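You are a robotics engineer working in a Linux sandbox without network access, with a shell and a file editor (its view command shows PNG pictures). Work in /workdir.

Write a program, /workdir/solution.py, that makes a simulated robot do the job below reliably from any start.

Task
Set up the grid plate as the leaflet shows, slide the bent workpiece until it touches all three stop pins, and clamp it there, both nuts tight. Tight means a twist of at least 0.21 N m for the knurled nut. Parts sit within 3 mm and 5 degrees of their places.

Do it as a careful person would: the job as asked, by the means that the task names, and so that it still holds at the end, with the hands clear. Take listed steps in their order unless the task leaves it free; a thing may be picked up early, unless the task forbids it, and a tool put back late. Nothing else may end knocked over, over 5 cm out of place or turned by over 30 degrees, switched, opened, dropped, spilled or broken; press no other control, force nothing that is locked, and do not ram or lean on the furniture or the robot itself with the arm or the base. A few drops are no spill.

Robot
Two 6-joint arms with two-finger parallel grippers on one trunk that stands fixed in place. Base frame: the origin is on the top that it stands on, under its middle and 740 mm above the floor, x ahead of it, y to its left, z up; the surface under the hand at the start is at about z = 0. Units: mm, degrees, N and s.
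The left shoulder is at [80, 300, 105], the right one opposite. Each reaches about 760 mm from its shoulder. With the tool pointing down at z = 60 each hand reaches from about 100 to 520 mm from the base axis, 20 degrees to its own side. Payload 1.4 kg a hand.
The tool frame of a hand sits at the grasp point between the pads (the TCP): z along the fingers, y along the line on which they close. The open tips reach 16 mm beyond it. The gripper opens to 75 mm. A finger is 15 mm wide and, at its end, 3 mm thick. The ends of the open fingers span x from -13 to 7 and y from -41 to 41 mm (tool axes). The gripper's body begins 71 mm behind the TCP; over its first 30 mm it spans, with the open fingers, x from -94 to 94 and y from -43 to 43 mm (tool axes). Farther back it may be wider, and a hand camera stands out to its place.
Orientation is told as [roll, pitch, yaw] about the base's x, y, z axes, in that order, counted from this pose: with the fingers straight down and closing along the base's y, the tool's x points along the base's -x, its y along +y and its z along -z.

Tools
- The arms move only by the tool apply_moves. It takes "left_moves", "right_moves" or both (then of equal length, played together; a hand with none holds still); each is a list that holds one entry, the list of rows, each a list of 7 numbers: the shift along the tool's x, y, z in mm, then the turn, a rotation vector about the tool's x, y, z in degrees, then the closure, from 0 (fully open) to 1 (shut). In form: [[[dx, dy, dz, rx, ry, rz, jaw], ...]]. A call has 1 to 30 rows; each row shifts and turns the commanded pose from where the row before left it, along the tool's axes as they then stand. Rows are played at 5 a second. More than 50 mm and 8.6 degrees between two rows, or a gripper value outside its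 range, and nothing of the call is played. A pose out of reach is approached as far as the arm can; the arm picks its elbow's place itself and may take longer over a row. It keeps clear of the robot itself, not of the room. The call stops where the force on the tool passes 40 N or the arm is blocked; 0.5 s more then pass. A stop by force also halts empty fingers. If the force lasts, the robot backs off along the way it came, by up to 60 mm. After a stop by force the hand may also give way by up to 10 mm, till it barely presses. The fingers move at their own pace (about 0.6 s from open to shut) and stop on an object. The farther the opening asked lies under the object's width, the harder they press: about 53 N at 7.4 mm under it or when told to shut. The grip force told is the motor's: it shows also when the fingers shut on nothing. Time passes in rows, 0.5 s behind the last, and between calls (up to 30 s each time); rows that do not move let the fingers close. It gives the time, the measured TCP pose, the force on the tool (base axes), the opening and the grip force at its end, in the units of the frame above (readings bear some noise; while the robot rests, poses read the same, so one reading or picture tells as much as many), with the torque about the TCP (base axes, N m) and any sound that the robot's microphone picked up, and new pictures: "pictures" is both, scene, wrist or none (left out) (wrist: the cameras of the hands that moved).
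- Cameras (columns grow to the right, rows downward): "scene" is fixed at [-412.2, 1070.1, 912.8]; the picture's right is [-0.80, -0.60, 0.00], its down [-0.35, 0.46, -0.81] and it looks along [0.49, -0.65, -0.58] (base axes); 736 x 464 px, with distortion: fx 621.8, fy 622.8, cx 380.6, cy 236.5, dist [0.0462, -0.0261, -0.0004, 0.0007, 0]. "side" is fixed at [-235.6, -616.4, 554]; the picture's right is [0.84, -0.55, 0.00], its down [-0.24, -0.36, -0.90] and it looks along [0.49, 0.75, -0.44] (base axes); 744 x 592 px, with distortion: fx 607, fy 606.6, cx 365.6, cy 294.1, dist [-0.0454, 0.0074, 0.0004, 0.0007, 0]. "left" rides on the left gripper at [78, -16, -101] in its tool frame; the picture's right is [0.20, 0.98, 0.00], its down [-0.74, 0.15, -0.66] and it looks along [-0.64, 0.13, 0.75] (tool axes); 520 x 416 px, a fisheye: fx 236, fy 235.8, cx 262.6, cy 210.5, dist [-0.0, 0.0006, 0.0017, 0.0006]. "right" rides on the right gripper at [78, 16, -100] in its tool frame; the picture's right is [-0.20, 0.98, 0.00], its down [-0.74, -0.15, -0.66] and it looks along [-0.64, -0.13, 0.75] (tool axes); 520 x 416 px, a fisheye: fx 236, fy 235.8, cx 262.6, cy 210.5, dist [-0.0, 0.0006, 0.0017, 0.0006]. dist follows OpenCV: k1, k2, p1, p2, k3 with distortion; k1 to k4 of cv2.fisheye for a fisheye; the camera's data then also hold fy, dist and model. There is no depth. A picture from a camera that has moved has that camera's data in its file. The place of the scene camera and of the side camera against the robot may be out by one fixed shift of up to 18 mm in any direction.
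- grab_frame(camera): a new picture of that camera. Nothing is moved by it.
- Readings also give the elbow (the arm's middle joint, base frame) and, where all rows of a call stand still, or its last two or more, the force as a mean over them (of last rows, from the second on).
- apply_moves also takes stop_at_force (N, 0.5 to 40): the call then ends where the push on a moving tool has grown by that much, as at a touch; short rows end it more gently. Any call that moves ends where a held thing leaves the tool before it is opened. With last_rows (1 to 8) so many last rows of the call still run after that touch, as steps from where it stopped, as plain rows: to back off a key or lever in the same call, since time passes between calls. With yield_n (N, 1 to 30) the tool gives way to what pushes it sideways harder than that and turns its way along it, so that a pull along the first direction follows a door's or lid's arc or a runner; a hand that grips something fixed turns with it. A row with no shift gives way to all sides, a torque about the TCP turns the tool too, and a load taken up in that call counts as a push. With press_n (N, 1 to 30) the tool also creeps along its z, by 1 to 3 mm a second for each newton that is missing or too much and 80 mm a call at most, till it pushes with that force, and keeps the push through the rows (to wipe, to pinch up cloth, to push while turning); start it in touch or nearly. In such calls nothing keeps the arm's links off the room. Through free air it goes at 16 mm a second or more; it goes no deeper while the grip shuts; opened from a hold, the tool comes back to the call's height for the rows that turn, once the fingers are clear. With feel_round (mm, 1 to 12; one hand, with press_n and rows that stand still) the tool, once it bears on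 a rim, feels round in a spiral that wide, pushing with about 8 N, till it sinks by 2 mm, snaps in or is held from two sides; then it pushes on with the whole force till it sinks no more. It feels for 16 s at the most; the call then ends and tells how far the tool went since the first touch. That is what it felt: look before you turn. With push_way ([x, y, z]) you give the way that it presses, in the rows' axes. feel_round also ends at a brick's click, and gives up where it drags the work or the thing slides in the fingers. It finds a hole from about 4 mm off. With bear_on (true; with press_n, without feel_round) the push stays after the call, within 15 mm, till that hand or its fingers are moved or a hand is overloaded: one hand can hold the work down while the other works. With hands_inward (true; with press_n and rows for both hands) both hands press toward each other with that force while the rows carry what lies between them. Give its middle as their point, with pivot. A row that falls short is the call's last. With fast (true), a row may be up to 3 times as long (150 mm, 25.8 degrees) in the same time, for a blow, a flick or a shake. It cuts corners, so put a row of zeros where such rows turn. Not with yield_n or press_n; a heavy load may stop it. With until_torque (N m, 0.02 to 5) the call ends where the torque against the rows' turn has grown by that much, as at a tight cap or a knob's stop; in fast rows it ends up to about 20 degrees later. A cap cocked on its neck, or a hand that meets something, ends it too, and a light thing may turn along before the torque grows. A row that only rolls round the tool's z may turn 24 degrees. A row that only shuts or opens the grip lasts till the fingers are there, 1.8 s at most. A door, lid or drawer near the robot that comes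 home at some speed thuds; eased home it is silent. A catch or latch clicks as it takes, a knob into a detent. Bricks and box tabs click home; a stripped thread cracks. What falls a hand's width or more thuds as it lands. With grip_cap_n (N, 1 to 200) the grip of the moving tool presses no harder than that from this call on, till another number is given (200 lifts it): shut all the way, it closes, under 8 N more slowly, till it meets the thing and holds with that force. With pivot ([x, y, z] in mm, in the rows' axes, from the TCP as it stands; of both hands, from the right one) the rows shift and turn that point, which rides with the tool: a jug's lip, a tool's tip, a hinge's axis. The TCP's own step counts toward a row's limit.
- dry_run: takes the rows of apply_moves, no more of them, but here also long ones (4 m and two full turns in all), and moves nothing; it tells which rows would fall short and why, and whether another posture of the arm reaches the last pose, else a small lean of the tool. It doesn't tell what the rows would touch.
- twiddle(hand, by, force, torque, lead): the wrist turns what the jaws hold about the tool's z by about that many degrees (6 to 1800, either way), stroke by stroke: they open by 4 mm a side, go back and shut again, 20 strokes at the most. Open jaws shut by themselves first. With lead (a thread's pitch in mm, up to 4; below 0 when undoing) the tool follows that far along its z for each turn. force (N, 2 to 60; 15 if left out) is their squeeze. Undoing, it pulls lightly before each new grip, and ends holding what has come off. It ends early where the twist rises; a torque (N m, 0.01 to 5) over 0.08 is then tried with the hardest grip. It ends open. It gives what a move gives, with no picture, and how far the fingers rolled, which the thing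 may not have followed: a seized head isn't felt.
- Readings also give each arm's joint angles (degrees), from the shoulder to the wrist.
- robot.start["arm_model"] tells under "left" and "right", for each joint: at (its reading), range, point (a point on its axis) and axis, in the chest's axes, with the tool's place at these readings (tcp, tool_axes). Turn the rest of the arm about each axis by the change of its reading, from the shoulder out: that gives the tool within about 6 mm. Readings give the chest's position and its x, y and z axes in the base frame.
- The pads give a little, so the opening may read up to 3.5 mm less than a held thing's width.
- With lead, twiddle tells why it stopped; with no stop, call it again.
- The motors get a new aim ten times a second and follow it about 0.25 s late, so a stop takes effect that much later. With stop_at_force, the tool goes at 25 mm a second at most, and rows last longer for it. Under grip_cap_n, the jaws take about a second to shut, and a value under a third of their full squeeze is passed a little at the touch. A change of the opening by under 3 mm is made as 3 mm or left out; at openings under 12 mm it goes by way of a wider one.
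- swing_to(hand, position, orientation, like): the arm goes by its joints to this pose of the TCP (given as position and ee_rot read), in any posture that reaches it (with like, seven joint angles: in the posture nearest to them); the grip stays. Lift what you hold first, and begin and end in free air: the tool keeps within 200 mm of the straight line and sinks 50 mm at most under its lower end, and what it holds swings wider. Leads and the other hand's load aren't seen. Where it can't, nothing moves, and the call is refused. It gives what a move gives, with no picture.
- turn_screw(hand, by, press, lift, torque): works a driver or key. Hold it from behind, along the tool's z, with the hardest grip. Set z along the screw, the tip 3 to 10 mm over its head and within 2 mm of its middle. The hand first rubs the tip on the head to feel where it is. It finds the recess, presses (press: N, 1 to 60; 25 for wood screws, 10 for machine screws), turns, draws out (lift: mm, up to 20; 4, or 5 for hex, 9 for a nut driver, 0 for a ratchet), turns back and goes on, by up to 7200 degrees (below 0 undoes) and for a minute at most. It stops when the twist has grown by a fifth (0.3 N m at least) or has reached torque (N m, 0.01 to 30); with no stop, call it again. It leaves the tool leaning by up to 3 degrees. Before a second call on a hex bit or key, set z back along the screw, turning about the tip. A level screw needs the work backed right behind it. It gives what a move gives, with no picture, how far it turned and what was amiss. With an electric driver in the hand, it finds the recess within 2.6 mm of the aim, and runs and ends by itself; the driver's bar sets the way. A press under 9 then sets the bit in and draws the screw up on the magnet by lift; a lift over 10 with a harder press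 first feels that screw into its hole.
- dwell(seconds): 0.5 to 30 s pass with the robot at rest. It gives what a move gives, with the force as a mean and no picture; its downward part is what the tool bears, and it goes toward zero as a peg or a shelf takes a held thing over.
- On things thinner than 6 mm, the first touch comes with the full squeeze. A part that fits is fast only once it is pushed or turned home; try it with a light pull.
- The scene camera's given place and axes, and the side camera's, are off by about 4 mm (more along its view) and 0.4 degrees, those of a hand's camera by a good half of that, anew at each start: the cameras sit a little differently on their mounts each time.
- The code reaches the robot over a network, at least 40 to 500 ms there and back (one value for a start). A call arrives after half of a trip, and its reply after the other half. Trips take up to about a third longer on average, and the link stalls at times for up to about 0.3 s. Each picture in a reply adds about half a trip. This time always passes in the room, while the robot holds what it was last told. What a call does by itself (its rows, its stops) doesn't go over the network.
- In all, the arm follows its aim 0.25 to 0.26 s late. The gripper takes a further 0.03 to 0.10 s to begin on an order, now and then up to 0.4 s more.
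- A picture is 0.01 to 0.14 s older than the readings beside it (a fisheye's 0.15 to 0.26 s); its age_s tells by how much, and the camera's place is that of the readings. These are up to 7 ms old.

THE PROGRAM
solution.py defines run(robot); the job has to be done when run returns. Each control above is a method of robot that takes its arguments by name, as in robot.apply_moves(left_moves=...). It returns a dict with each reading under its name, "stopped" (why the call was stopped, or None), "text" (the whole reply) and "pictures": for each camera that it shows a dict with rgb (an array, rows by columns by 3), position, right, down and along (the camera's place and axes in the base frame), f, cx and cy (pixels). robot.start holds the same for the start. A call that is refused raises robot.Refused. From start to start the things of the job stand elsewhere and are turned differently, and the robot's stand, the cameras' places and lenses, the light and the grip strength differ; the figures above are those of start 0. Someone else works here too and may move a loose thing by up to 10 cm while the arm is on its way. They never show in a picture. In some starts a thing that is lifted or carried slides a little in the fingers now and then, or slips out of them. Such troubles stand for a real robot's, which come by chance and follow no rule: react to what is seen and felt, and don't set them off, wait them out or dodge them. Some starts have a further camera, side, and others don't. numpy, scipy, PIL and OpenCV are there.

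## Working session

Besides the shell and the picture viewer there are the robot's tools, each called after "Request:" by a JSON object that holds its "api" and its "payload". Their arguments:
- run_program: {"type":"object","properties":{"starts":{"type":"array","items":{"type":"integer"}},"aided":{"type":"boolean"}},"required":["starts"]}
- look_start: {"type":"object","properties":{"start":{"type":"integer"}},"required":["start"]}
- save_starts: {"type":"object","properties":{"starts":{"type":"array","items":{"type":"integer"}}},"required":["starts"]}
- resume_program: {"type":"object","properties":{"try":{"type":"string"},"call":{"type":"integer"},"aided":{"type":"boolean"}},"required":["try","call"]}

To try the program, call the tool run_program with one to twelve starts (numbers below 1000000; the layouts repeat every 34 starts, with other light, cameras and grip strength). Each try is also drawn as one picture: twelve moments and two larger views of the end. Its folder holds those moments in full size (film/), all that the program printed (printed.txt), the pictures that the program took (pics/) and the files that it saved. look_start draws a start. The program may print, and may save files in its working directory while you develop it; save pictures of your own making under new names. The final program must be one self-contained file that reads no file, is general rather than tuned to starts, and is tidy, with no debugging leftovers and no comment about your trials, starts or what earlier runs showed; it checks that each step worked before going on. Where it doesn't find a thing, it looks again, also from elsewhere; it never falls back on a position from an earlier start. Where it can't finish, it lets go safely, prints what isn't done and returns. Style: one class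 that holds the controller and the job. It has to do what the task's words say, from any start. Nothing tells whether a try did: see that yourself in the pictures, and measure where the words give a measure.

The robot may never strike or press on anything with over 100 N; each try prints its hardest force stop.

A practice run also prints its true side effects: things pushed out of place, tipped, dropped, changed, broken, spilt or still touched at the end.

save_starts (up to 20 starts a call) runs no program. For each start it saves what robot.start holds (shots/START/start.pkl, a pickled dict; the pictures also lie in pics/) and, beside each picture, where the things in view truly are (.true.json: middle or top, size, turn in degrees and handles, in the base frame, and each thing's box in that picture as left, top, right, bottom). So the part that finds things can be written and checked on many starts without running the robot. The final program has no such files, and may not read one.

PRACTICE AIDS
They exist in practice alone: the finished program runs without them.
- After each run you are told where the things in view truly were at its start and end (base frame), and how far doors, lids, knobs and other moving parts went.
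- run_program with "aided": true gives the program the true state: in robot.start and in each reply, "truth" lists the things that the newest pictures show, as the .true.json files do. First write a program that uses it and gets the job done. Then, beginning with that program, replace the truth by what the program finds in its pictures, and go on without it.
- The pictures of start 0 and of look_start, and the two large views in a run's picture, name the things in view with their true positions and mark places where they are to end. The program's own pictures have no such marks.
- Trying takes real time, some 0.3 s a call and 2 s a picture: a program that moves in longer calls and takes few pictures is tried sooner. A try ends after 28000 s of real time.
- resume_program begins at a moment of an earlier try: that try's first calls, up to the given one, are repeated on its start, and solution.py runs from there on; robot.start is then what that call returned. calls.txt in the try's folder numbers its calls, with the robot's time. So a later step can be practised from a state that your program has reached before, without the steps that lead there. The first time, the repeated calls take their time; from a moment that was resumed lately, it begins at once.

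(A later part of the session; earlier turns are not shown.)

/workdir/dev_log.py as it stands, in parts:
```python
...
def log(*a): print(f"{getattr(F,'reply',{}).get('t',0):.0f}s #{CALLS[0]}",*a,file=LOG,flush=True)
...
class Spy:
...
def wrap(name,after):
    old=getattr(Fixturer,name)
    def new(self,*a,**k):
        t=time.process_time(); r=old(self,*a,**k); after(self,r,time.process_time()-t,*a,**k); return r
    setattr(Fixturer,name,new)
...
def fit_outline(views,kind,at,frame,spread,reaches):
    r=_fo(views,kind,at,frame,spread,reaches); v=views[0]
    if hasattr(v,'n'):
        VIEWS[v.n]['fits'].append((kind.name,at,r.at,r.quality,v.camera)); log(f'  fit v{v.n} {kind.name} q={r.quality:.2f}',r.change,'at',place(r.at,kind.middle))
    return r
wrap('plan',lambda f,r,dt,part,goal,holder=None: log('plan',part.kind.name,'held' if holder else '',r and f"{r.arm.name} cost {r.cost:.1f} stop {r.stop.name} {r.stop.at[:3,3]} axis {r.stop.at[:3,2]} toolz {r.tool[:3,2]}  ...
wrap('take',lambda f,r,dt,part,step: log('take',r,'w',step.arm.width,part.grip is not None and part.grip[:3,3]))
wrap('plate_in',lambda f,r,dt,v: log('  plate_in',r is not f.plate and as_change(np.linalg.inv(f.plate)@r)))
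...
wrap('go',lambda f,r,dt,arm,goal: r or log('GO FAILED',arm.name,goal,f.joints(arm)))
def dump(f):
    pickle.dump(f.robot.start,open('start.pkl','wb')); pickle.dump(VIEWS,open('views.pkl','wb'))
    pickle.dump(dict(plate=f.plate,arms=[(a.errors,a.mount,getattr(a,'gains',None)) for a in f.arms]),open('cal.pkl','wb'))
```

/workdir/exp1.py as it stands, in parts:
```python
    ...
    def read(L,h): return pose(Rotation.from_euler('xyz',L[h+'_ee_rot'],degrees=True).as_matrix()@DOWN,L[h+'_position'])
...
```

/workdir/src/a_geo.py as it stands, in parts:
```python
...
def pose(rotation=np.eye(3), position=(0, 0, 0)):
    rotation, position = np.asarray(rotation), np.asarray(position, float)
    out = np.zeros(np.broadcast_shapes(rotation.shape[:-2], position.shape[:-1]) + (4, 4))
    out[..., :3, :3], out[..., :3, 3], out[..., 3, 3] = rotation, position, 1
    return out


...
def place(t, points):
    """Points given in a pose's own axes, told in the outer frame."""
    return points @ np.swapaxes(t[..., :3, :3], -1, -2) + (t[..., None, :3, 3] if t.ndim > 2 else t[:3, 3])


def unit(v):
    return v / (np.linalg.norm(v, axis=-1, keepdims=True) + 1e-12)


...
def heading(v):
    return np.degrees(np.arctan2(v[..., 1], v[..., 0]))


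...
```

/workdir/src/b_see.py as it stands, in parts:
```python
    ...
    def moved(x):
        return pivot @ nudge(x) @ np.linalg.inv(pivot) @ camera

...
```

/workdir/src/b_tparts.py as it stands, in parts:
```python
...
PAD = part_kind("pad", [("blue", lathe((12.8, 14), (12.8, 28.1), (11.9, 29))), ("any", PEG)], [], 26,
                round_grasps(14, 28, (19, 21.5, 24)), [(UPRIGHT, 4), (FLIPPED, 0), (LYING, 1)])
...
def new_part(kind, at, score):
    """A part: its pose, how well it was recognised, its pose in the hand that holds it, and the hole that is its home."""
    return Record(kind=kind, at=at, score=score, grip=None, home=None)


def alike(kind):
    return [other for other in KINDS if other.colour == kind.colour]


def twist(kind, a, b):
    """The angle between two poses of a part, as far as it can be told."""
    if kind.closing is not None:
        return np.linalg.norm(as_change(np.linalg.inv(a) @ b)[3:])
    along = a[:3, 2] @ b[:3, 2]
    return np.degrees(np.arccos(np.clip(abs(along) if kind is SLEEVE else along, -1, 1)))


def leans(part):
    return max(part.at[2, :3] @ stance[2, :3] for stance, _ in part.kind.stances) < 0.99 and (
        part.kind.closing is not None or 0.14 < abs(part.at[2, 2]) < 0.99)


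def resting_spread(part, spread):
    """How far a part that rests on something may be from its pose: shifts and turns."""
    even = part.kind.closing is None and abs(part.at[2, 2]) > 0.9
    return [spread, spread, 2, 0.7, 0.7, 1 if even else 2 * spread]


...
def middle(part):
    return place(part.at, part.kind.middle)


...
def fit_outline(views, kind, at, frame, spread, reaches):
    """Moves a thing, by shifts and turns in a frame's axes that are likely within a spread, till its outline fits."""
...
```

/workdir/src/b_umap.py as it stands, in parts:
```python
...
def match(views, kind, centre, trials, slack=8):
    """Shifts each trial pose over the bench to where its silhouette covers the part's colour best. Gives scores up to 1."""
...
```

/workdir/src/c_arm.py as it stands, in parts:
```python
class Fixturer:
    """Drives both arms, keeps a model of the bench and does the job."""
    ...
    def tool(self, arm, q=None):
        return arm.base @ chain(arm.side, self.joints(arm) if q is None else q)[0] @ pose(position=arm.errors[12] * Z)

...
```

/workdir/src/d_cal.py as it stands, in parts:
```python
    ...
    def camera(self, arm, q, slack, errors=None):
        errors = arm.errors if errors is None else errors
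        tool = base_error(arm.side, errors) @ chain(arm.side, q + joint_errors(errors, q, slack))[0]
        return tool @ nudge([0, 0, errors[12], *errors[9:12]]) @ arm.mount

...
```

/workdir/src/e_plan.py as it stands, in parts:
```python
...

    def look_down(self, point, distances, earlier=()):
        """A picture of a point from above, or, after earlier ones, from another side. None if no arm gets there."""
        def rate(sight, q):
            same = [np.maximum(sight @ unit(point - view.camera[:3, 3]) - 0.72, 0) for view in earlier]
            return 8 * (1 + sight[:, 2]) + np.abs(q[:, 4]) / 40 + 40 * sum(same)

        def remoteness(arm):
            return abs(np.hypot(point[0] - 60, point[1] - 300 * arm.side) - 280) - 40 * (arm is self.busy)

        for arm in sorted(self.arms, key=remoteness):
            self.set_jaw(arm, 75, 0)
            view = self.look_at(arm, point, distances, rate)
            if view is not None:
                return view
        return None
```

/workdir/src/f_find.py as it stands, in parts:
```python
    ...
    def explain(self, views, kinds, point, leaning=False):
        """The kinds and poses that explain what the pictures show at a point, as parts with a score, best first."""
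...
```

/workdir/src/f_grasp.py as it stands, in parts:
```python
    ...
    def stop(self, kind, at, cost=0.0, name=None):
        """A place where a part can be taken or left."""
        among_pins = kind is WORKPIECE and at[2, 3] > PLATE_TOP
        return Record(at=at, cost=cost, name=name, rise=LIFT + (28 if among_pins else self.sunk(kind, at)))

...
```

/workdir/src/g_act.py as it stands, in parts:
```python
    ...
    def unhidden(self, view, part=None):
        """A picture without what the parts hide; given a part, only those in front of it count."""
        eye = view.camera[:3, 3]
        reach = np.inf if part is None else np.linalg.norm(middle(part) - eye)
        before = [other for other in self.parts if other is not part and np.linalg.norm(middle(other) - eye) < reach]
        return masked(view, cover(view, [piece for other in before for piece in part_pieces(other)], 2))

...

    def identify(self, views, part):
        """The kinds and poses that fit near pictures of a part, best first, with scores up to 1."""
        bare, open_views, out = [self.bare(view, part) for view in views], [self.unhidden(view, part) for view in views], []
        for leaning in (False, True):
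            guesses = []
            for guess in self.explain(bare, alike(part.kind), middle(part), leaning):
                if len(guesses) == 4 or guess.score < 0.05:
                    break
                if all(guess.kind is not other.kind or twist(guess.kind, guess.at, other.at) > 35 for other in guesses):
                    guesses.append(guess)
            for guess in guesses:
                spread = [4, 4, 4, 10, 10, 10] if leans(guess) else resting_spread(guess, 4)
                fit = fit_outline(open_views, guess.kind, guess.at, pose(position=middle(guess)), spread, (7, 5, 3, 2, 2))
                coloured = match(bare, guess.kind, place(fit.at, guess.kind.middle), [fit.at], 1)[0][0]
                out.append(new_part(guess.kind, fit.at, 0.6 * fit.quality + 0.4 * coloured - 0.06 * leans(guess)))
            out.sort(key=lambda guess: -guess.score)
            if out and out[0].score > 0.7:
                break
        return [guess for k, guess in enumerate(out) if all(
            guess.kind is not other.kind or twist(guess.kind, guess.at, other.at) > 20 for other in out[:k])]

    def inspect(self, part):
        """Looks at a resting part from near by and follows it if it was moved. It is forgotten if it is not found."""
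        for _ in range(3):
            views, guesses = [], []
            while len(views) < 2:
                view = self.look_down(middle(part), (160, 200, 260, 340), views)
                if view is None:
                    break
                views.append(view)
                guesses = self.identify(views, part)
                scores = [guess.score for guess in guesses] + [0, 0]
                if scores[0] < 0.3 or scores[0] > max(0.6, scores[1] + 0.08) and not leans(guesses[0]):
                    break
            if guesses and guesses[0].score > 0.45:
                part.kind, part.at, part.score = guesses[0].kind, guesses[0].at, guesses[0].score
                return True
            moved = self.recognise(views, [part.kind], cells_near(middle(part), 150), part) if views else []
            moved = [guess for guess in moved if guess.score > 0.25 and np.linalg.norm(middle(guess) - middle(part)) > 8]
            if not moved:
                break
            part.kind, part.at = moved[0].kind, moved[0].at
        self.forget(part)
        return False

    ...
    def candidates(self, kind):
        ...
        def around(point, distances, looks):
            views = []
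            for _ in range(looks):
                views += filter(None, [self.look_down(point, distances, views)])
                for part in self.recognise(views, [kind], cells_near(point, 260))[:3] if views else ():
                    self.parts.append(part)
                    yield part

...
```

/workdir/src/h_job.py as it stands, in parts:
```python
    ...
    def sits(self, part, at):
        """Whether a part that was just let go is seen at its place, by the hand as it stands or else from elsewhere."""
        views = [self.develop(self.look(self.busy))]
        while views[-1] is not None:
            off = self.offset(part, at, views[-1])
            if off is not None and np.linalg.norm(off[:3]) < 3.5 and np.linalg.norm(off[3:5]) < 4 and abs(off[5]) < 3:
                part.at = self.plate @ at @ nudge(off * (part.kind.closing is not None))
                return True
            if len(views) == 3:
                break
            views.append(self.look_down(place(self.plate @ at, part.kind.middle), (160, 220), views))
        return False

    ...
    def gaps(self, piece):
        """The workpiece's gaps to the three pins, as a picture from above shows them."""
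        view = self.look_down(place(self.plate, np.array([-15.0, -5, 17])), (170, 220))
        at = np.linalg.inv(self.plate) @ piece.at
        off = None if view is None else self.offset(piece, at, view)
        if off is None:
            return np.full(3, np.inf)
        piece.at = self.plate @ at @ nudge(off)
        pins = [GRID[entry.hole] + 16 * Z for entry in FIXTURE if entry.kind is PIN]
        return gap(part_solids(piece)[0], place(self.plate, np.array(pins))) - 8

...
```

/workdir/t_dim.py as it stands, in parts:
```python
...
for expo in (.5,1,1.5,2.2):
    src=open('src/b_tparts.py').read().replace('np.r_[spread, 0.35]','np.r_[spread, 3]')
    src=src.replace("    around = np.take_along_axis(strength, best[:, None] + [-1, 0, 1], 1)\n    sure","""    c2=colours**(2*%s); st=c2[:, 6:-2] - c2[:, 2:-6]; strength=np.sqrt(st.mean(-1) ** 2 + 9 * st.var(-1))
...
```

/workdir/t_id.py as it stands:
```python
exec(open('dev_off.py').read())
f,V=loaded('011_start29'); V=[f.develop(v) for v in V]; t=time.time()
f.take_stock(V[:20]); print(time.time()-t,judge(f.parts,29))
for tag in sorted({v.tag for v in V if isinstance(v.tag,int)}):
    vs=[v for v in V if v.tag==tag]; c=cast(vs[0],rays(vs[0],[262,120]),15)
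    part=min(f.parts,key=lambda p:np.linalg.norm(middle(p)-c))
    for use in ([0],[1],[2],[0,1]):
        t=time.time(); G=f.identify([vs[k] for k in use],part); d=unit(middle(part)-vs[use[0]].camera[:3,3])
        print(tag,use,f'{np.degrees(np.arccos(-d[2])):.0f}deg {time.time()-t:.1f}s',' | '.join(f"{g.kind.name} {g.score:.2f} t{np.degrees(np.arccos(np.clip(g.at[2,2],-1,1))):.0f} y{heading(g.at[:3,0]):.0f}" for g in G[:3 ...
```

```bash
cd /workdir && python - <<'EOF'
s=open('src/g_act.py').read()
a=s.index('    def identify('); b=s.index('            if guesses and guesses[0].score > 0.45:')
s=s[:a]+'''    def identify(self, views, part):
        """The kinds and poses that fit near pictures of a part, best first, with scores up to 1."""
        bare, open_views, out = [self.bare(view, part) for view in views], [self.unhidden(view, part) for view in views], []

        def rated(guess, used, spread):
            fit = fit_outline(open_views[used], guess.kind, guess.at, pose(position=middle(guess)), spread, (7, 5, 3, 2, 2))
            coloured = match(bare[used], guess.kind, place(fit.at, guess.kind.middle), [fit.at], 1)[0][0]
            return 0.6 * fit.quality + 0.4 * coloured, fit.at

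        for leaning in (False, True):
            for guess in distinct(self.explain(bare, alike(part.kind), middle(part), leaning), 35, 4):
                if leans(guess):
                    guess.at = rated(guess, slice(None), [4, 4, 4, 10, 10, 10])[1]
                fits = [rated(guess, slice(k, k + 1), resting_spread(guess, 4, 1)) for k in range(len(views))]
                unlikely = 0.05 * leans(guess) + 0.05 * (guess.at[2, 2] < -0.9 and guess.kind is not PAD)
                out.append(new_part(guess.kind, fits[0][1], np.mean([score for score, _ in fits]) - unlikely))
            out.sort(key=lambda guess: -guess.score)
            if out and out[0].score > 0.7:
                break
        return distinct(out, 20, 2)

    def inspect(self, part):
        """Looks at a resting part from near by and follows it if it was moved. It is forgotten if it is not found."""
        for _ in range(3):
            views, guesses = [], []
            for slant in (36, 64):
                view = self.look_from(slant, middle(part), (160, 200, 260, 340), views)
                if view is None:
                    break
                views.append(view)
                guesses = self.identify(views, part)
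                scores = [guess.score for guess in guesses] + [0, 0]
                if scores[0] < 0.25 or scores[0] > max(0.62, scores[1] + 0.11) and not leans(guesses[0]):
                    break
'''+s[b:]
s=s.replace("self.look_down(point, distances, views)","self.look_from(10, point, distances, views)")
open('src/g_act.py','w').write(s)
s=open('src/h_job.py').read()
s=s.replace("self.look_down(place(self.plate @ at, part.kind.middle)","self.look_from(35, place(self.plate @ at, part.kind.middle)").replace("self.look_down(place(self.plate, np","self.look_from(0, place(self.plate, np")
open('src/h_job.py','w').write(s)
s=open('src/e_plan.py').read()
a=s.index('    def look_down('); b=s.index('        def remoteness')
s=s[:a]+'''    def look_from(self, slant, point, distances, earlier=()):
        """A picture of a point at about a slant from above, from another side than earlier ones. None if no arm gets there."""
        def rate(sight, q):
            same = [np.maximum(sight @ unit(point - view.camera[:3, 3]) - 0.7, 0) for view in earlier]
            return ((np.degrees(np.arccos(-sight[:, 2])) - slant) / 16) ** 2 + np.abs(q[:, 4]) / 40 + 20 * sum(same)

'''+s[b:]
open('src/e_plan.py','w').write(s)
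s=open('src/b_tparts.py').read()
s=s.replace("def resting_spread(part, spread):","def resting_spread(part, spread, height=2):").replace("return [spread, spread, 2, 0.7","return [spread, spread, height, 0.7")
s=s.replace('''def leans(part):''','''def distinct(guesses, angle, count):
    """The first few guesses that differ in kind or by more than an angle."""
    out = []
    for guess in guesses:
        if len(out) == count or guess.score < 0.05:
            break
        if all(guess.kind is not other.kind or twist(guess.kind, guess.at, other.at) > angle for other in out):
            out.append(guess)
    return out


def leans(part):''')
open('src/b_tparts.py','w').write(s)

s=open('dev_log.py').read()
s=s.replace("wrap('take',lambda f,r,dt,part,step: log('take',","wrap('grasp',lambda f,r,dt,part,step: log('grasp',")
s=s.replace("def dump(f):",'''def desc(g): return f"{g.kind.name} {g.score:.2f} {middle(g)} t{np.degrees(np.arccos(np.clip(g.at[2,2],-1,1))):.0f} y{heading(g.at[:3,0]):.0f}"
wrap('identify',lambda f,r,dt,views,part: log(' identify',[v.n for v in views],' | '.join(map(desc,r)),f'{dt:.1f}cpu'))
wrap('recognise',lambda f,r,dt,views,*a: log(' recognise',[v.n for v in views],' | '.join(map(desc,r)),f'{dt:.1f}cpu'))
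wrap('inspect',lambda f,r,dt,part: r or log('INSPECT FAILED',desc(part)))
wrap('put',lambda f,r,dt,part,step: log('put' if r else 'PUT FAILED',step.stop.name,'grip',part.grip[:3,3]))
wrap('dip',lambda f,r,dt,arm,d: log('  dip',f'{r:.1f}','F',arm.force))
wrap('dropped',lambda f,r,dt,arm: r and log('DROPPED',f.tool(arm)[:3,3]))
wrap('offset',lambda f,r,dt,part,at,v: log('  offset',v.n,r))
wrap('sits',lambda f,r,dt,part,at: log('sits' if r else 'SITS FAILED',part.kind.name))
wrap('gaps',lambda f,r,dt,part: log('gaps',r.round(2).tolist()))
wrap('free_turn',lambda f,r,dt,arm,nut: log('free_turn',arm.name,r[:1],len(r)))
wrap('twist_tight',lambda f,r,dt,arm,at,h,last: log('twist_tight',r,f'h {h:.1f}','T',f.reply[arm.name+'_wrist_torque']))
wrap('tighten',lambda f,r,dt,nut: log('tighten' if r else 'TIGHTEN FAILED'))
wrap('install',lambda f,r,dt,e: log('=== installed',e.kind.name,e.hole))
wrap('get_bearings',lambda f,r,dt: log('plate',f.plate[:3,3],heading(f.plate[:3,0]),[len(a.sightings) for a in f.arms],len(f.leaflet),len(f.rack),f'{dt:.0f}cpu'))
def dump(f):''')
s=s.replace("VIEWS[v.n]['fits'].append((kind.name,at,r.at,r.quality,v.camera)); log(","VIEWS[v.n]['fits'].append((kind.name,at,r.at,r.quality,v.camera)); reaches[0]==7 or log(")
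open('dev_log.py','w').write(s)
EOF
cat > dev_run.py <<'EOF'
def run(robot):
    global F
    F=f=Fixturer(Spy(robot)); t=time.process_time()
    try: f.run()
    except Exception:
        import traceback; log('CRASH',traceback.format_exc()); print('CRASH',traceback.format_exc()[-300:])
    finally:
        dump(f); import resource; log('END cpu',round(time.process_time()-t),'rss',resource.getrusage(0).ru_maxrss//1024,'views',len(VIEWS))
EOF
python t_id.py | awk 'NR==1 || /\[0, 1\]|^(8|11)/'; python build.py dev_log.py dev_run.py
```

```text
7.230939626693726 pad 0.79/3 pad 0.63/2 pad 0.80/5 pin 0.52/3 pin 0.61/3 pin 0.47/3 wor 0.83/4 sle 0.59/3 str 0.58/7 TILT180vs0 sle 0.54/4 str 0.67/3 nut 0.77/3 nut 0.69/3 || 
0 [0, 1] 12deg 0.8s pad 0.68 t0 y-0 | pad 0.58 t38 y-95 [407.58 326.6   20.83]
1 [0, 1] 61deg 0.5s pad 0.65 t90 y-180 | pad 0.27 t41 y51 [466.89  22.88  12.93]
3 [0, 1] 26deg 0.2s pin 0.75 t90 y-163 | pin 0.56 t90 y105 [ 79.35 148.76   7.33]
4 [0, 1] 13deg 0.5s pin 0.70 t0 y0 | pin 0.33 t90 y89 [448.02 212.46  35.19]
6 [0, 1] 7deg 0.3s workpiece 0.81 t0 y-92 | workpiece 0.59 t1 y88 [ 338.54 -268.05    0.52]
7 [0, 1] 29deg 0.2s sleeve 0.78 t0 y0 | sleeve 0.57 t90 y-171 [ 241.91 -399.51    8.98]
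8 [0] 11deg 0.1s strap 0.87 t1 y-67 | strap 0.81 t179 y114 [ 380.79 -421.63    3.83]
8 [1] 28deg 0.1s strap 0.78 t0 y-67 | strap 0.66 t180 y114 [ 379.4  -420.59    2.38]
8 [2] 65deg 0.1s strap 0.88 t1 y-67 | strap 0.57 t179 y114 [ 378.74 -418.18    2.44]
8 [0, 1] 11deg 0.2s strap 0.83 t1 y-67 | strap 0.73 t179 y114 [ 380.79 -421.63    3.83]
11 [0] 37deg 0.1s nut 0.81 t0 y-0 | nut 0.75 t180 y180 [ 183.8  -302.43   12.06]
11 [1] 36deg 0.1s nut 0.82 t0 y-0 | nut 0.70 t180 y180 [ 184.62 -299.69   11.16]
11 [2] 74deg 0.1s nut 0.78 t0 y-0 | sleeve 0.53 t90 y74 [ 182.77 -291.3    10.41]
11 [0, 1] 37deg 0.2s nut 0.81 t0 y-0 | nut 0.74 t180 y180 [ 183.83 -302.39   12.  ]
1922 lines
```

```bash
cd /workdir && cat > lint.py <<'EOF'
"""undefined globals, unknown self attributes, unused top-level names in the clean build"""
import ast,builtins,glob,re,symtable
src=''.join(open(f).read() for f in sorted(glob.glob('/workdir/src/[a-z]_*.py'))); ns={}; exec(src,ns)
def walk(t):
    for s in t.get_symbols():
        if t.get_type()!='module' and s.is_global() and s.get_name() not in ns and not hasattr(builtins,s.get_name()): print('undefined',s.get_name(),'in',t.get_name())
        if t.get_type()=='function' and s.is_local() and s.is_assigned() and not s.is_referenced() and s.get_name()!='_' and not any(s.get_name() in [x.get_name() for x in c.get_symbols()] for c in all_children(t)): print('unused local',s.get_name(),'in',t.get_name())
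    for c in t.get_children(): walk(c)
def all_children(t): return [d for c in t.get_children() for d in [c]+all_children(c)]
walk(symtable.symtable(src,'s','exec'))
tree=ast.parse(src); F=ns['Fixturer']
A=[n for n in ast.walk(tree) if isinstance(n,ast.Attribute) and isinstance(n.value,ast.Name) and n.value.id=='self']
stored={n.attr for n in A if isinstance(n.ctx,ast.Store)}
for a in {n.attr for n in A}-stored-set(dir(F)): print('unknown self.',a)
for n in list(ns)+list(vars(F))+list(stored):
    if not n.startswith('__') and len(re.findall(r'\b'+n+r'\b',src))<2: print('unused',n)
print(len(src.splitlines()),'lines; longest',max(map(len,src.splitlines())))
EOF
python lint.py
```

```text
unused local half in hand_balls
unused local x in hand_balls
unused local out in hand_balls
unused local circle in lathe
unused local rotations in grasp_table
unused local polygon in outline
unused local most in overhead
unused local rim in find_rack
unused local eye in silhouettes
unused local limits in play
unused local key in calibrate
unused local sight in view_poses
unused local tilts in trials
unused local handicap in trials
unused local lowest in trials
unused local reach in unhidden
unused local q in dip
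unused local reach in dip
unused local rows in get_bearings
1862 lines; longest 147
```

Request:
{"api": "run_program", "payload": {"starts": [0,12,29]}}

```text
start 0: the program ran to its end; ended at 377 s after 211 calls; force stops 0; side effects: none; picture: runs/016_start0/film.png
truly, at the start (base frame, mm): rest pad middle [460.0, 477.0, 15.0], turned -156.0 degrees; rest pad middle [392.0, 191.0, 15.0], turned 142.0 degrees; rest pad middle [393.0, 279.0, 15.0], turned 138.0 degrees; stop pin middle [277.0, 598.0, 28.0], turned -51.0 degrees; stop pin middle [181.0, 339.0, 28.0], turned 46.0 degrees; stop pin middle [431.0, 413.0, 28.0], turned 0.0 degrees; bent steel workpiece middle [395.0, -64.0, 17.0], turned -92.0 degrees; spacer sleeve middle [84.0, 55.0, 9.0], turned -154.0 degrees; clamp strap middle [328.0, -189.0, 5.0], turned 97.0 degrees; spacer sleeve middle [101.0, 182.0, 9.0], turned 32.0 degrees; clamp strap middle [177.0, -117.0, 5.0], turned 48.0 degrees; knurled nut middle [303.0, -60.0, 9.0], turned 98.0 degrees; knurled nut middle [56.0, 130.0, 9.0], turned 21.0 degrees; leaflet middle [571.0, 192.0, 133.0], turned -94.0 degrees; parts bin middle [590.0, -320.0, 63.0], turned -87.0 degrees; rubber mallet middle [630.0, 620.0, 29.0], turned -82.0 degrees
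truly, at the end (base frame, mm): rest pad middle [460.0, 477.0, 15.0], turned -156.0 degrees; rest pad middle [131.0, 482.0, 13.0], turned -61.0 degrees; rest pad middle [393.0, 279.0, 15.0], turned 138.0 degrees; stop pin middle [277.0, 598.0, 28.0], turned -51.0 degrees; stop pin middle [181.0, 339.0, 28.0], turned 46.0 degrees; stop pin middle [431.0, 413.0, 28.0], turned 0.0 degrees; bent steel workpiece middle [395.0, -64.0, 17.0], turned -92.0 degrees; spacer sleeve middle [84.0, 55.0, 9.0], turned -154.0 degrees; clamp strap middle [328.0, -189.0, 5.0], turned 97.0 degrees; spacer sleeve middle [101.0, 182.0, 9.0], turned 32.0 degrees; clamp strap middle [177.0, -117.0, 5.0], turned 48.0 degrees; knurled nut middle [303.0, -60.0, 9.0], turned 98.0 degrees; knurled nut middle [56.0, 130.0, 9.0], turned 21.0 degrees
Not done: the pad could not be put at C3. Not in place: pad at C3, pad at E3, pad at D2, pin at B3, pin at C4, pin at E4, workpiece at D3, sleeve at C1, sleeve at E1, strap at C1, strap at E1, nut at C1, nut at E1. The workpiece is not clamped.

start 12: the program ran to its end; ended at 830 s after 487 calls; force stops 0; side effects: none; picture: runs/016_start12/film.png
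truly, at the start (base frame, mm): rest pad middle [270.0, 220.0, 23.0], turned 45.0 degrees; rest pad middle [166.0, 338.0, 15.0], turned 168.0 degrees; rest pad middle [283.0, 624.0, 15.0], turned -137.0 degrees; stop pin middle [113.0, 456.0, 28.0], turned -12.0 degrees; stop pin middle [440.0, 595.0, 28.0], turned 59.0 degrees; stop pin middle [134.0, 205.0, 8.0], turned 66.0 degrees; bent steel workpiece middle [449.0, -74.0, 17.0], turned -95.0 degrees; spacer sleeve middle [340.0, -151.0, 9.0], turned -159.0 degrees; clamp strap middle [100.0, 39.0, 5.0], turned 9.0 degrees; spacer sleeve middle [472.0, 237.0, 9.0], turned -117.0 degrees; clamp strap middle [182.0, -274.0, 5.0], turned -152.0 degrees; knurled nut middle [196.0, -49.0, 9.0], turned -168.0 degrees; knurled nut middle [102.0, -76.0, 9.0], turned -44.0 degrees; parts bin middle [640.0, -320.0, 63.0], turned -87.0 degrees; leaflet middle [637.0, 141.0, 133.0], turned -90.0 degrees; rubber mallet middle [680.0, 620.0, 29.0], turned -82.0 degrees
truly, at the end (base frame, mm): rest pad middle [310.0, 220.0, 23.0], turned 45.0 degrees; rest pad middle [310.0, 140.0, 23.0], turned -161.0 degrees; rest pad middle [270.0, 180.0, 23.0], turned 133.0 degrees; stop pin middle [350.0, 140.0, 36.0], turned -72.0 degrees; stop pin middle [350.0, 220.0, 36.0], turned 17.0 degrees; stop pin middle [310.0, 260.0, 36.0], turned 161.0 degrees; bent steel workpiece middle [297.0, 182.0, 54.0], turned -90.0 degrees; spacer sleeve middle [230.0, 221.0, 31.0], turned -86.0 degrees; clamp strap middle [98.0, 156.0, 5.0], turned -93.0 degrees; spacer sleeve middle [230.0, 141.0, 31.0], turned -104.0 degrees; clamp strap middle [246.0, 219.0, 44.0], turned -90.0 degrees; knurled nut middle [196.0, -49.0, 9.0], turned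 -168.0 degrees; knurled nut middle [102.0, -76.0, 9.0], turned -44.0 degrees
Not done: the strap could not be put at E1. Not in place: strap at E1, nut at C1, nut at E1. The workpiece is not clamped.

start 29: the program ran to its end; ended at 4166 s after 2668 calls; force stops 0; side effects: none; picture: runs/016_start29/film.png
truly, at the start (base frame, mm): rest pad middle [411.0, 327.0, 15.0], turned 173.0 degrees; rest pad middle [464.0, 23.0, 13.0], turned -90.0 degrees; rest pad middle [124.0, -30.0, 15.0], turned 19.0 degrees; stop pin middle [80.0, 153.0, 8.0], turned 6.0 degrees; stop pin middle [452.0, 213.0, 28.0], turned 99.0 degrees; stop pin middle [161.0, 203.0, 28.0], turned 106.0 degrees; bent steel workpiece middle [339.0, -268.0, 17.0], turned -92.0 degrees; spacer sleeve middle [244.0, -398.0, 9.0], turned -114.0 degrees; clamp strap middle [380.0, -419.0, 5.0], turned -67.0 degrees; spacer sleeve middle [445.0, -69.0, 9.0], turned -55.0 degrees; clamp strap middle [181.0, -242.0, 5.0], turned -110.0 degrees; knurled nut middle [186.0, -300.0, 9.0], turned -107.0 degrees; knurled nut middle [82.0, -93.0, 9.0], turned 154.0 degrees; leaflet middle [594.0, -64.0, 133.0], turned -84.0 degrees; rubber mallet middle [680.0, 420.0, 29.0], turned -82.0 degrees; parts bin middle [640.0, -520.0, 63.0], turned -87.0 degrees
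truly, at the end (base frame, mm): rest pad middle [310.0, -60.0, 23.0], turned 113.0 degrees; rest pad middle [310.0, 20.0, 23.0], turned -162.0 degrees; rest pad middle [270.0, -20.0, 23.0], turned -11.0 degrees; stop pin middle [310.0, 61.0, 36.0], turned 128.0 degrees; stop pin middle [350.0, 20.0, 36.0], turned 84.0 degrees; stop pin middle [350.0, -60.0, 36.0], turned 61.0 degrees; bent steel workpiece middle [297.0, -17.0, 54.0], turned -90.0 degrees; spacer sleeve middle [230.0, 20.0, 31.0], turned 81.0 degrees; clamp strap middle [246.0, 19.0, 44.0], turned -90.0 degrees; spacer sleeve middle [230.0, -60.0, 31.0], turned -84.0 degrees; clamp strap middle [246.0, -60.0, 44.0], turned -91.0 degrees; knurled nut middle [230.0, -60.0, 58.0], turned -57.0 degrees; knurled nut middle [230.0, 20.0, 58.0], turned -138.0 degrees
The workpiece is clamped against its three pins and both nuts are tight.
```

```bash
cd /workdir; cut -c1-230 runs/016_start0/log.txt | head -60; tail -2 runs/016_start*/log.txt | grep END
```

```text
120s #49  recognise [0, 1, 2, 3, 4, 5, 6, 7, 8, 9, 10, 11, 12, 13, 14, 15, 16, 17, 18, 19] workpiece 0.85 [391.1 -67.1   1. ] t0 y-90 | pad 0.79 [389.3 190.4  21.5] t0 y0 | pad 0.79 [389.8 278.   21.5] t0 y0 | strap 0.74 [ 173.8 -
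120s #49 plate [257.1 179.1  22. ] -89.7239210891504 [9, 7] 1 1 28cpu
138s #51  identify [20]  0.2cpu
138s #51  recognise [20] pad 0.62 [428.9 136.9  12.8] t90 y120 0.1cpu
140s #53  identify [21] pad 0.80 [435.4 126.3  12.7] t90 y-50 | pad 0.60 [435.6 126.   12.7] t90 y-54 0.2cpu
140s #53 plan pad  left cost 18.4 stop None [448.2 108.9  12.8] axis [-0.6  0.8 -0. ] toolz [ 0.2 -0.2 -1. ] q [-24.  34.  -5. -41.  -8. -29.] 2.7cpu
147s #55   fit v22 pad q=0.96 [ 0.5  0.4 -0.1 -0.1 -0.   0.1 -0. ] at [435.9 126.7  12.6]
150s #57   settle True [ 0.2 -0.2  0.4]
152s #58 grasp True w 24.4 [-22.5   0.   16. ]
153s #59   glide  [-2.7  1.  -5.7] F [-1.5  0.7 -2.6] w 24.4
153s #59 plan pad held left cost 11.5 stop None [138.6 490.8  12.8] axis [-0.9 -0.5  0. ] toolz [ 0.2  0.1 -1. ] q [ 66. -18.  53. -47.  -8. -36.] 2.1cpu
160s #61   fit v23 pad q=1.00 [ 1.   0.1  0.1 -0.1  0.3 -0.2  0. ] at [117.2 480.1  26.3]
162s #63   settle False [-0.1 -0.2  0.1]
163s #64   glide  [ 1.1 -0.1  0.2] F [-1.3  0.9  1.2] w 24.4
165s #65   glide  [ 0.4 -0.8  1.5] F [0.1 2.5 3.9] w 24.4
165s #65 put None grip [-21.4   0.2  16.2]
170s #69  identify [24] pad 0.84 [120.  477.4  12.7] t90 y135 | pad 0.60 [124.  479.6   7.3] t180 y180 0.3cpu
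170s #69 plan pad  left cost 9.9 stop None [139.  487.5  12.7] axis [-0.9 -0.5  0. ] toolz [ 0.7  0.4 -0.6] q [101. -37.  72. -56. -48. -64.] 0.4cpu
174s #71   fit v25 pad q=0.65 [ 0.4 -0.4  0.  -0.   0.1  1.1 -0. ] at [120.4 477.   12.7]
177s #75   settle False [-16.   -6.9  29.8]
182s #78 grasp False w 38.0 False
186s #80  identify [26] pad 0.83 [120.2 477.5  12.7] t90 y13 | pad 0.57 [124.6 479.8   7.5] t180 y-180 0.2cpu
186s #80 plan pad  left cost 10.0 stop None [138.9 488.2  12.7] axis [-0.9 -0.5 -0. ] toolz [ 0.7  0.4 -0.6] q [100. -39.  73. -57. -48. -61.] 0.4cpu
190s #82   fit v27 pad q=0.60 [ 0.8 -1.5 -2.  -0.1  0.1  1.4 -0. ] at [121.  476.1  10.7]
193s #86   settle False [-18.4  -8.1  40.9]
198s #89 grasp False w 38.0 False
202s #91  identify [28] pad 0.82 [120.4 477.5  12.6] t90 y-91 | pad 0.62 [124.7 479.6   7.4] t180 y-180 0.2cpu
202s #91 plan pad  left cost 10.0 stop None [139.2 488.   12.6] axis [-0.9 -0.5  0. ] toolz [ 0.7  0.4 -0.6] q [100. -39.  73. -57. -48. -61.] 0.4cpu
206s #93   fit v29 pad q=0.82 [ 1.  -0.9 -0.5 -0.1  0.2 -1.6 -0.2] at [121.4 476.7  12.1]
209s #97   settle False [-17.7  -7.6  46.2]
214s #100 grasp False w 38.0 False
218s #102  identify [30] pad 0.85 [119.9 477.5  12.7] t90 y18 | pad 0.58 [124.1 479.5   7.3] t180 y180 0.2cpu
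218s #102 plan pad  left cost 10.0 stop None [138.6 488.   12.7] axis [-0.9 -0.5 -0. ] toolz [ 0.7  0.4 -0.6] q [101. -39.  73. -57. -48. -62.] 0.5cpu
222s #104   fit v31 pad q=0.77 [ 1.  -0.8 -0.2 -0.1  0.2 -2.9 -0.2] at [120.8 476.7  12.5]
225s #108   settle False [-17.5  -6.2  46.2]
230s #111 grasp False w 38.0 False
234s #113  identify [32] pad 0.85 [120.3 477.2  12.6] t90 y20 | pad 0.60 [124.7 479.4   7.4] t180 y-180 0.1cpu
234s #113 plan pad  left cost 10.0 stop None [139.1 487.8  12.6] axis [-0.9 -0.5 -0. ] toolz [ 0.7  0.4 -0.6] q [101. -39.  73. -57. -48. -61.] 0.2cpu
238s #115   fit v33 pad q=0.67 [ 1.  -1.7 -1.2 -0.1  0.2 -0.1 -0. ] at [121.4 475.5  11.4]
241s #119   settle False [-18.4  -8.4  40.2]
246s #122 grasp False w 38.0 False
250s #124  identify [34] pad 0.82 [120.5 477.3  12.7] t90 y24 | pad 0.60 [124.8 479.5   7.4] t180 y-180 0.2cpu
250s #124 plan pad  left cost 10.1 stop None [139.1 488.   12.7] axis [-0.9 -0.5 -0. ] toolz [ 0.7  0.4 -0.6] q [100. -40.  73. -57. -47. -60.] 0.3cpu
254s #126   fit v35 pad q=0.73 [ 0.4 -0.3 -0.9 -0.1  0.3 -4.3 -0.1] at [120.9 477.   11.7]
257s #130   settle False [-18.1 -11.1  42.8]
262s #133 grasp False w 38.0 False
266s #135  identify [36] pad 0.85 [120.6 477.7  12.8] t90 y13 | pad 0.61 [124.9 479.9   7.5] t180 y-180 0.3cpu
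266s #135 plan pad  left cost 10.1 stop None [139.2 488.5  12.8] axis [-0.9 -0.5 -0. ] toolz [ 0.7  0.4 -0.6] q [100. -40.  73. -58. -47. -60.] 0.4cpu
270s #137   fit v37 pad q=0.78 [ 0.7 -0.8 -0.7 -0.1  0.2 -1.1 -0.1] at [121.3 476.9  12.1]
273s #141   settle False [-18.9  -8.4  42.8]
279s #144 grasp False w 38.0 False
282s #146  identify [38] pad 0.82 [120.4 478.2  12.6] t90 y-8 | pad 0.58 [124.7 480.4   7.4] t180 y180 0.2cpu
282s #146 plan pad  left cost 10.0 stop None [139.1 488.8  12.6] axis [-0.9 -0.5 -0. ] toolz [ 0.7  0.4 -0.6] q [100. -39.  73. -57. -47. -61.] 0.3cpu
286s #148   fit v39 pad q=0.50 [ 0.7 -0.9 -0.5 -0.1  0.1  0.1 -0.1] at [121.1 477.3  12.1]
286s #148   fit v39 pad q=0.63 [ 0.8 -1.1 -0.9 -0.   0.1  1.6 -0.1] at [121.2 477.1  11.7]
289s #152   settle False [-19.   -8.4  42.2]
294s #155 grasp False w 38.0 False
298s #157  identify [40] pad 0.86 [119.5 477.   12.6] t90 y7 | pad 0.55 [123.8 479.2   7.4] t180 y180 0.2cpu
298s #157 plan pad  left cost 10.1 stop None [138.1 487.8  12.7] axis [-0.9 -0.5 -0. ] toolz [ 0.7  0.4 -0.6] q [101. -40.  73. -57. -47. -61.] 0.4cpu
302s #159   fit v41 pad q=0.67 [ 0.9 -0.8 -0.3 -0.1  0.1 -1.6 -0.2] at [120.4 476.3  12.3]tail: option used in invalid context -- 2
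```

```bash
cd /workdir && sed -n 70,78p runs/016_start0/calls.txt | cut -c1-400; for s in 0 12 29; do grep END runs/016_start$s/log.txt; done; grep -v "glide\|settle" runs/016_start12/log.txt | cut -c1-200 | awk '/installed sleeve E1/{p=1} p' | head -40
```

```text
70 173.5 s apply_moves
71 173.6 s grab_frame
72 174.7 s apply_moves
73 175.5 s apply_moves
74 176.3 s apply_moves
75 177.1 s apply_moves
76 179.3 s apply_moves
77 180.7 s apply_moves
78 182.5 s apply_moves
377s #211 END cpu 47 rss 492 views 50
830s #487 END cpu 149 rss 495 views 91
4165s #2668 END cpu 215 rss 482 views 147
627s #355 === installed sleeve E1
634s #358  identify [66] strap 0.88 [ 180.  -271.2    4.5] t0 y-152 | strap 0.73 [ 179.9 -271.     4.1] t180 y29 0.2cpu
634s #358 plan strap  right cost 15.5 stop None [ 172.3 -256.6   -0.5] axis [-0.  0.  1.] toolz [-0.1  0.2 -1. ] q [-14. -16.  58. -31.  11. -47.] 1.3cpu
638s #360   fit v67 strap q=0.98 [-1.1 -1.8 -1.7 -0.4 -0.1  0.2 -0.2] at [ 178.9 -273.1    2.8]
644s #365 grasp True w 21.3 [ 2.5 -0.  22.2]
645s #366 plan strap held right cost 7.8 stop None [285.7 -68.2   0. ] axis [0. 0. 1.] toolz [-0.2 -0.1 -1. ] q [ 43.  39.  -8. -16.   4. -12.] 0.7cpu
650s #368   fit v68 strap q=1.00 [-0.1 -0.1 -0.6  0.  -0.6 -0.1 -0. ] at [301.2 -58.1  20.4]
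652s #371 put None grip [ 2.2 -0.1 21.6]
660s #375  identify [69] strap 0.83 [301.1 -59.6   4.4] t1 y-60 | strap 0.65 [301.2 -59.7   4.1] t180 y120 0.2cpu
660s #375 plan strap  left cost 8.0 stop None [287.  -68.   -0.8] axis [-0. -0.  1.] toolz [ 0.  0. -1.] q [-51.  43. -20. -23.  -0.  81.] 0.1cpu
673s #378   fit v70 strap q=1.00 [ 1.2 -2.1 -1.3 -0.  -0.1 -0.9 -0. ] at [302.4 -61.7   3. ]
677s #381 grasp True w 21.3 [ 4.3 -0.  18.9]
679s #382 plan strap held left cost 0.7 stop C1 [228.2 220.1  39. ] axis [0. 0. 1.] toolz [ 0.  0. -1.] q [-20.  -3.  33. -30.  -0.  20.] 0.0cpu
682s #384   fit v71 strap q=1.00 [-1.5  0.6  0.5 -0.4 -0.7 -0.2  0.1] at [247.5 219.   83.4]
682s #384   plate_in [ 0.6 -0.2 -0.  -0.  -0.2 -0.2]
690s #392   dip 79.7 F [-4.3  0.2  2.4]
694s #396   dip 79.5 F [-3.4  0.6  3.8]
696s #398   dip 79.9 F [-2.8  0.3  1.8]
704s #407   dip 79.7 F [-2.4  1.1  3.5]
709s #412   dip 79.6 F [0.4 0.2 5.7]
717s #421   dip 76.4 F [-0.5  0.1  0. ]
719s #422 put C1 grip [ 2.7  0.7 19.5]
722s #425   plate_in [ 0.4 -0.7  0.5  0.  -0.  -0.1]
722s #425   fit v72 strap q=0.96 [ 0.2 -0.8 -1.2  0.9 -0.3 -0.6 -0.1] at [244.3 219.1  43.3]
722s #425   offset 72 [ 0.6  0.2 -1.3  0.3  0.9 -0.6]
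722s #425 sits strap
722s #425 === installed strap C1
725s #427  identify [73] strap 0.86 [100.   37.4   3. ] t0 y9 | strap 0.75 [98.9 38.5  4.6] t180 y-170 0.3cpu
729s #428 GO FAILED left [-77.3 -38.9  66.3 -76.6  -6.5 -17.6] [-75.8 -35.3  63.3 -73.4  -6.1  -9.6]
731s #430  identify [73, 74] strap 0.84 [100.   37.4   3. ] t0 y9 | strap 0.68 [98.9 38.5  4.6] t180 y-170 0.4cpu
731s #430 plan strap  left cost 15.3 stop None [102.7  21.1  -2.1] axis [ 0. -0.  1.] toolz [-0.  0. -1.] q [-78.  18.  19. -36.  -1.  -2.] 2.6cpu
739s #432   fit v75 strap q=1.00 [ 0.3 -0.7 -1.7  0.1 -0.2 -0.  -0. ] at [100.4  36.7   1.4]
743s #435 grasp True w 21.3 [-2.5  0.  20.4]
744s #436 plan strap held left cost 7.5 stop None [ 83.5 160.    0. ] axis [0. 0. 1.] toolz [ 0. -0. -1.] q [-91. -26.  58. -32.  -0. -89.] 2.4cpu
752s #438   fit v76 strap q=0.98 [-1.1  0.4 -1.  -0.4 -1.4  0.1  0.1] at [100.7 156.9  25.7]
758s #442 put None grip [-4.   0.5 19.3]
763s #446  identify [77] strap 0.84 [ 96.7 152.4   2.8] t1 y-94 | strap 0.74 [ 98.  153.    4.3] t180 y87 0.3cpu
770s #448  identify [77, 78] strap 0.87 [ 96.7 152.4   2.8] t1 y-94 | strap 0.70 [ 96.8 152.7   3.3] t179 y-94 0.5cpu
770s #448 plan strap  left cost 8.5 stop None [ 80.2 153.4  -2.4] axis [-0. -0.  1.] toolz [ 0.  0. -1.] q [-62. -17.  54. -37.  -0.  58.] 0.0cpu
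772s #449 GO FAILED left [-61.7 -20.7  45.5 -24.6  -0.2  58.1] [-81.  -16.8  43.5 -19.6  17.7  67. ]
```

```bash
cd /workdir && grep "===\|FAIL\|DROP\|gaps\|tighten\|twist\|free_turn" runs/016_start29/log.txt | cut -c1-170 | head -70
```

```text
232s #91 === installed pad C3
268s #112 === installed pad E3
310s #133 === installed pad D2
348s #146 PUT FAILED B3 grip [-22.6   0.   49.6]
415s #203 PUT FAILED B3 grip [-22.9   0.1  49.7]
476s #255 PUT FAILED B3 grip [-23.1   0.   49.9]
530s #300 PUT FAILED B3 grip [-23.4   0.   49.9]
612s #363 PUT FAILED A3 grip [-22.3  -0.1  50.8]
681s #414 PUT FAILED A1 grip [-22.4  -0.2  51.1]
754s #476 PUT FAILED A5 grip [-23.2  -0.1  51.4]
831s #536 PUT FAILED D5 grip [-22.9  -0.4  51.7]
893s #575 PUT FAILED G1 grip [-23.1  -0.6  51.7]
963s #625 PUT FAILED G3 grip [-23.1  -0.7  51.9]
1034s #676 PUT FAILED G1 grip [-23.4  -0.7  51.9]
1082s #714 PUT FAILED G1 grip [-23.5  -0.8  51.9]
1132s #753 PUT FAILED G1 grip [-23.4  -0.6  52.1]
1197s #795 PUT FAILED G3 grip [-23.5  -0.6  52.4]
1280s #857 PUT FAILED A1 grip [-23.9  -0.5  52.4]
1342s #905 PUT FAILED G1 grip [-23.9  -0.7  52.3]
1395s #945 PUT FAILED G1 grip [-23.9  -0.7  52.4]
1456s #988 PUT FAILED G3 grip [-23.9  -0.6  52.7]
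1513s #1027 PUT FAILED G1 grip [-24.   -0.6  52.7]
1565s #1067 PUT FAILED G1 grip [-24.   -0.7  52.7]
1616s #1106 PUT FAILED G1 grip [-24.1  -0.8  52.7]
1673s #1150 PUT FAILED G1 grip [-24.1  -0.8  52.7]
1721s #1189 PUT FAILED G1 grip [-24.1  -0.8  52.8]
1798s #1248 PUT FAILED G5 grip [-23.8  -0.7  53.1]
1853s #1285 PUT FAILED G1 grip [-23.8  -0.7  53.1]
1914s #1328 PUT FAILED G3 grip [-23.5  -0.5  53.4]
1984s #1379 PUT FAILED G1 grip [-23.9  -0.7  53.3]
2037s #1421 PUT FAILED G1 grip [-24.1  -0.7  53.2]
2096s #1469 PUT FAILED G1 grip [-24.1  -0.7  53.3]
2140s #1502 PUT FAILED G1 grip [-24.3  -0.7  53.3]
2207s #1545 PUT FAILED G3 grip [-24.   -0.3  53.6]
2274s #1594 PUT FAILED G1 grip [-24.1  -0.3  53.6]
2337s #1638 PUT FAILED G3 grip [-24.   -0.4  53.7]
2411s #1691 PUT FAILED G1 grip [-24.2  -0.7  53.6]
2463s #1732 PUT FAILED G1 grip [-24.4  -0.8  53.5]
2505s #1764 PUT FAILED G1 grip [-24.4  -0.7  53.6]
2580s #1819 PUT FAILED G3 grip [-24.2  -0.6  53.8]
2637s #1862 PUT FAILED G3 grip [-24.3  -0.7  53.8]
2699s #1905 PUT FAILED G1 grip [-24.4  -0.9  53.7]
2771s #1958 PUT FAILED G3 grip [-24.2  -0.7  53.9]
2823s #1997 PUT FAILED G3 grip [-24.2  -0.7  54.1]
2886s #2048 PUT FAILED G5 grip [-24.2  -0.7  54.1]
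2944s #2086 PUT FAILED G1 grip [-24.4  -0.8  54.1]
2992s #2123 PUT FAILED G1 grip [-24.7  -1.   53.9]
3001s #2128 GO FAILED right [ 20.5 -56.8  68.8 -66.3   7.4 -39.1] [ 49.4 -15.1  33.4 -37.2   1.2  53.6]
3089s #2180 === installed pin B3
3173s #2239 PUT FAILED C4 grip [ 5.8 -0.3 35.5]
3189s #2252 === installed pin C4
3238s #2279 === installed pin E4
3291s #2304 === installed workpiece D3
3322s #2319 gaps [-0.56, 1.65, 0.29]
3348s #2333 gaps [-0.64, -0.02, -0.3]
3393s #2357 === installed sleeve C1
3435s #2378 === installed sleeve E1
3468s #2396 === installed strap C1
3570s #2464 === installed strap E1
3577s #2466 gaps [-0.48, 0.08, -0.19]
3622s #2489 === installed nut C1
3671s #2516 === installed nut E1
3671s #2516 free_turn left [144.] 4
3671s #2516 free_turn right [-102.] 34
3884s #2579 twist_tight True h 0.0 T [0.2, -0.15, -0.17]
3888s #2581 tighten
3888s #2582 free_turn left [150.] 34
3888s #2582 free_turn right [48.] 4
4123s #2649 twist_tight True h 0.0 T [-0.19, -0.17, -0.01]
4127s #2651 tighten
```

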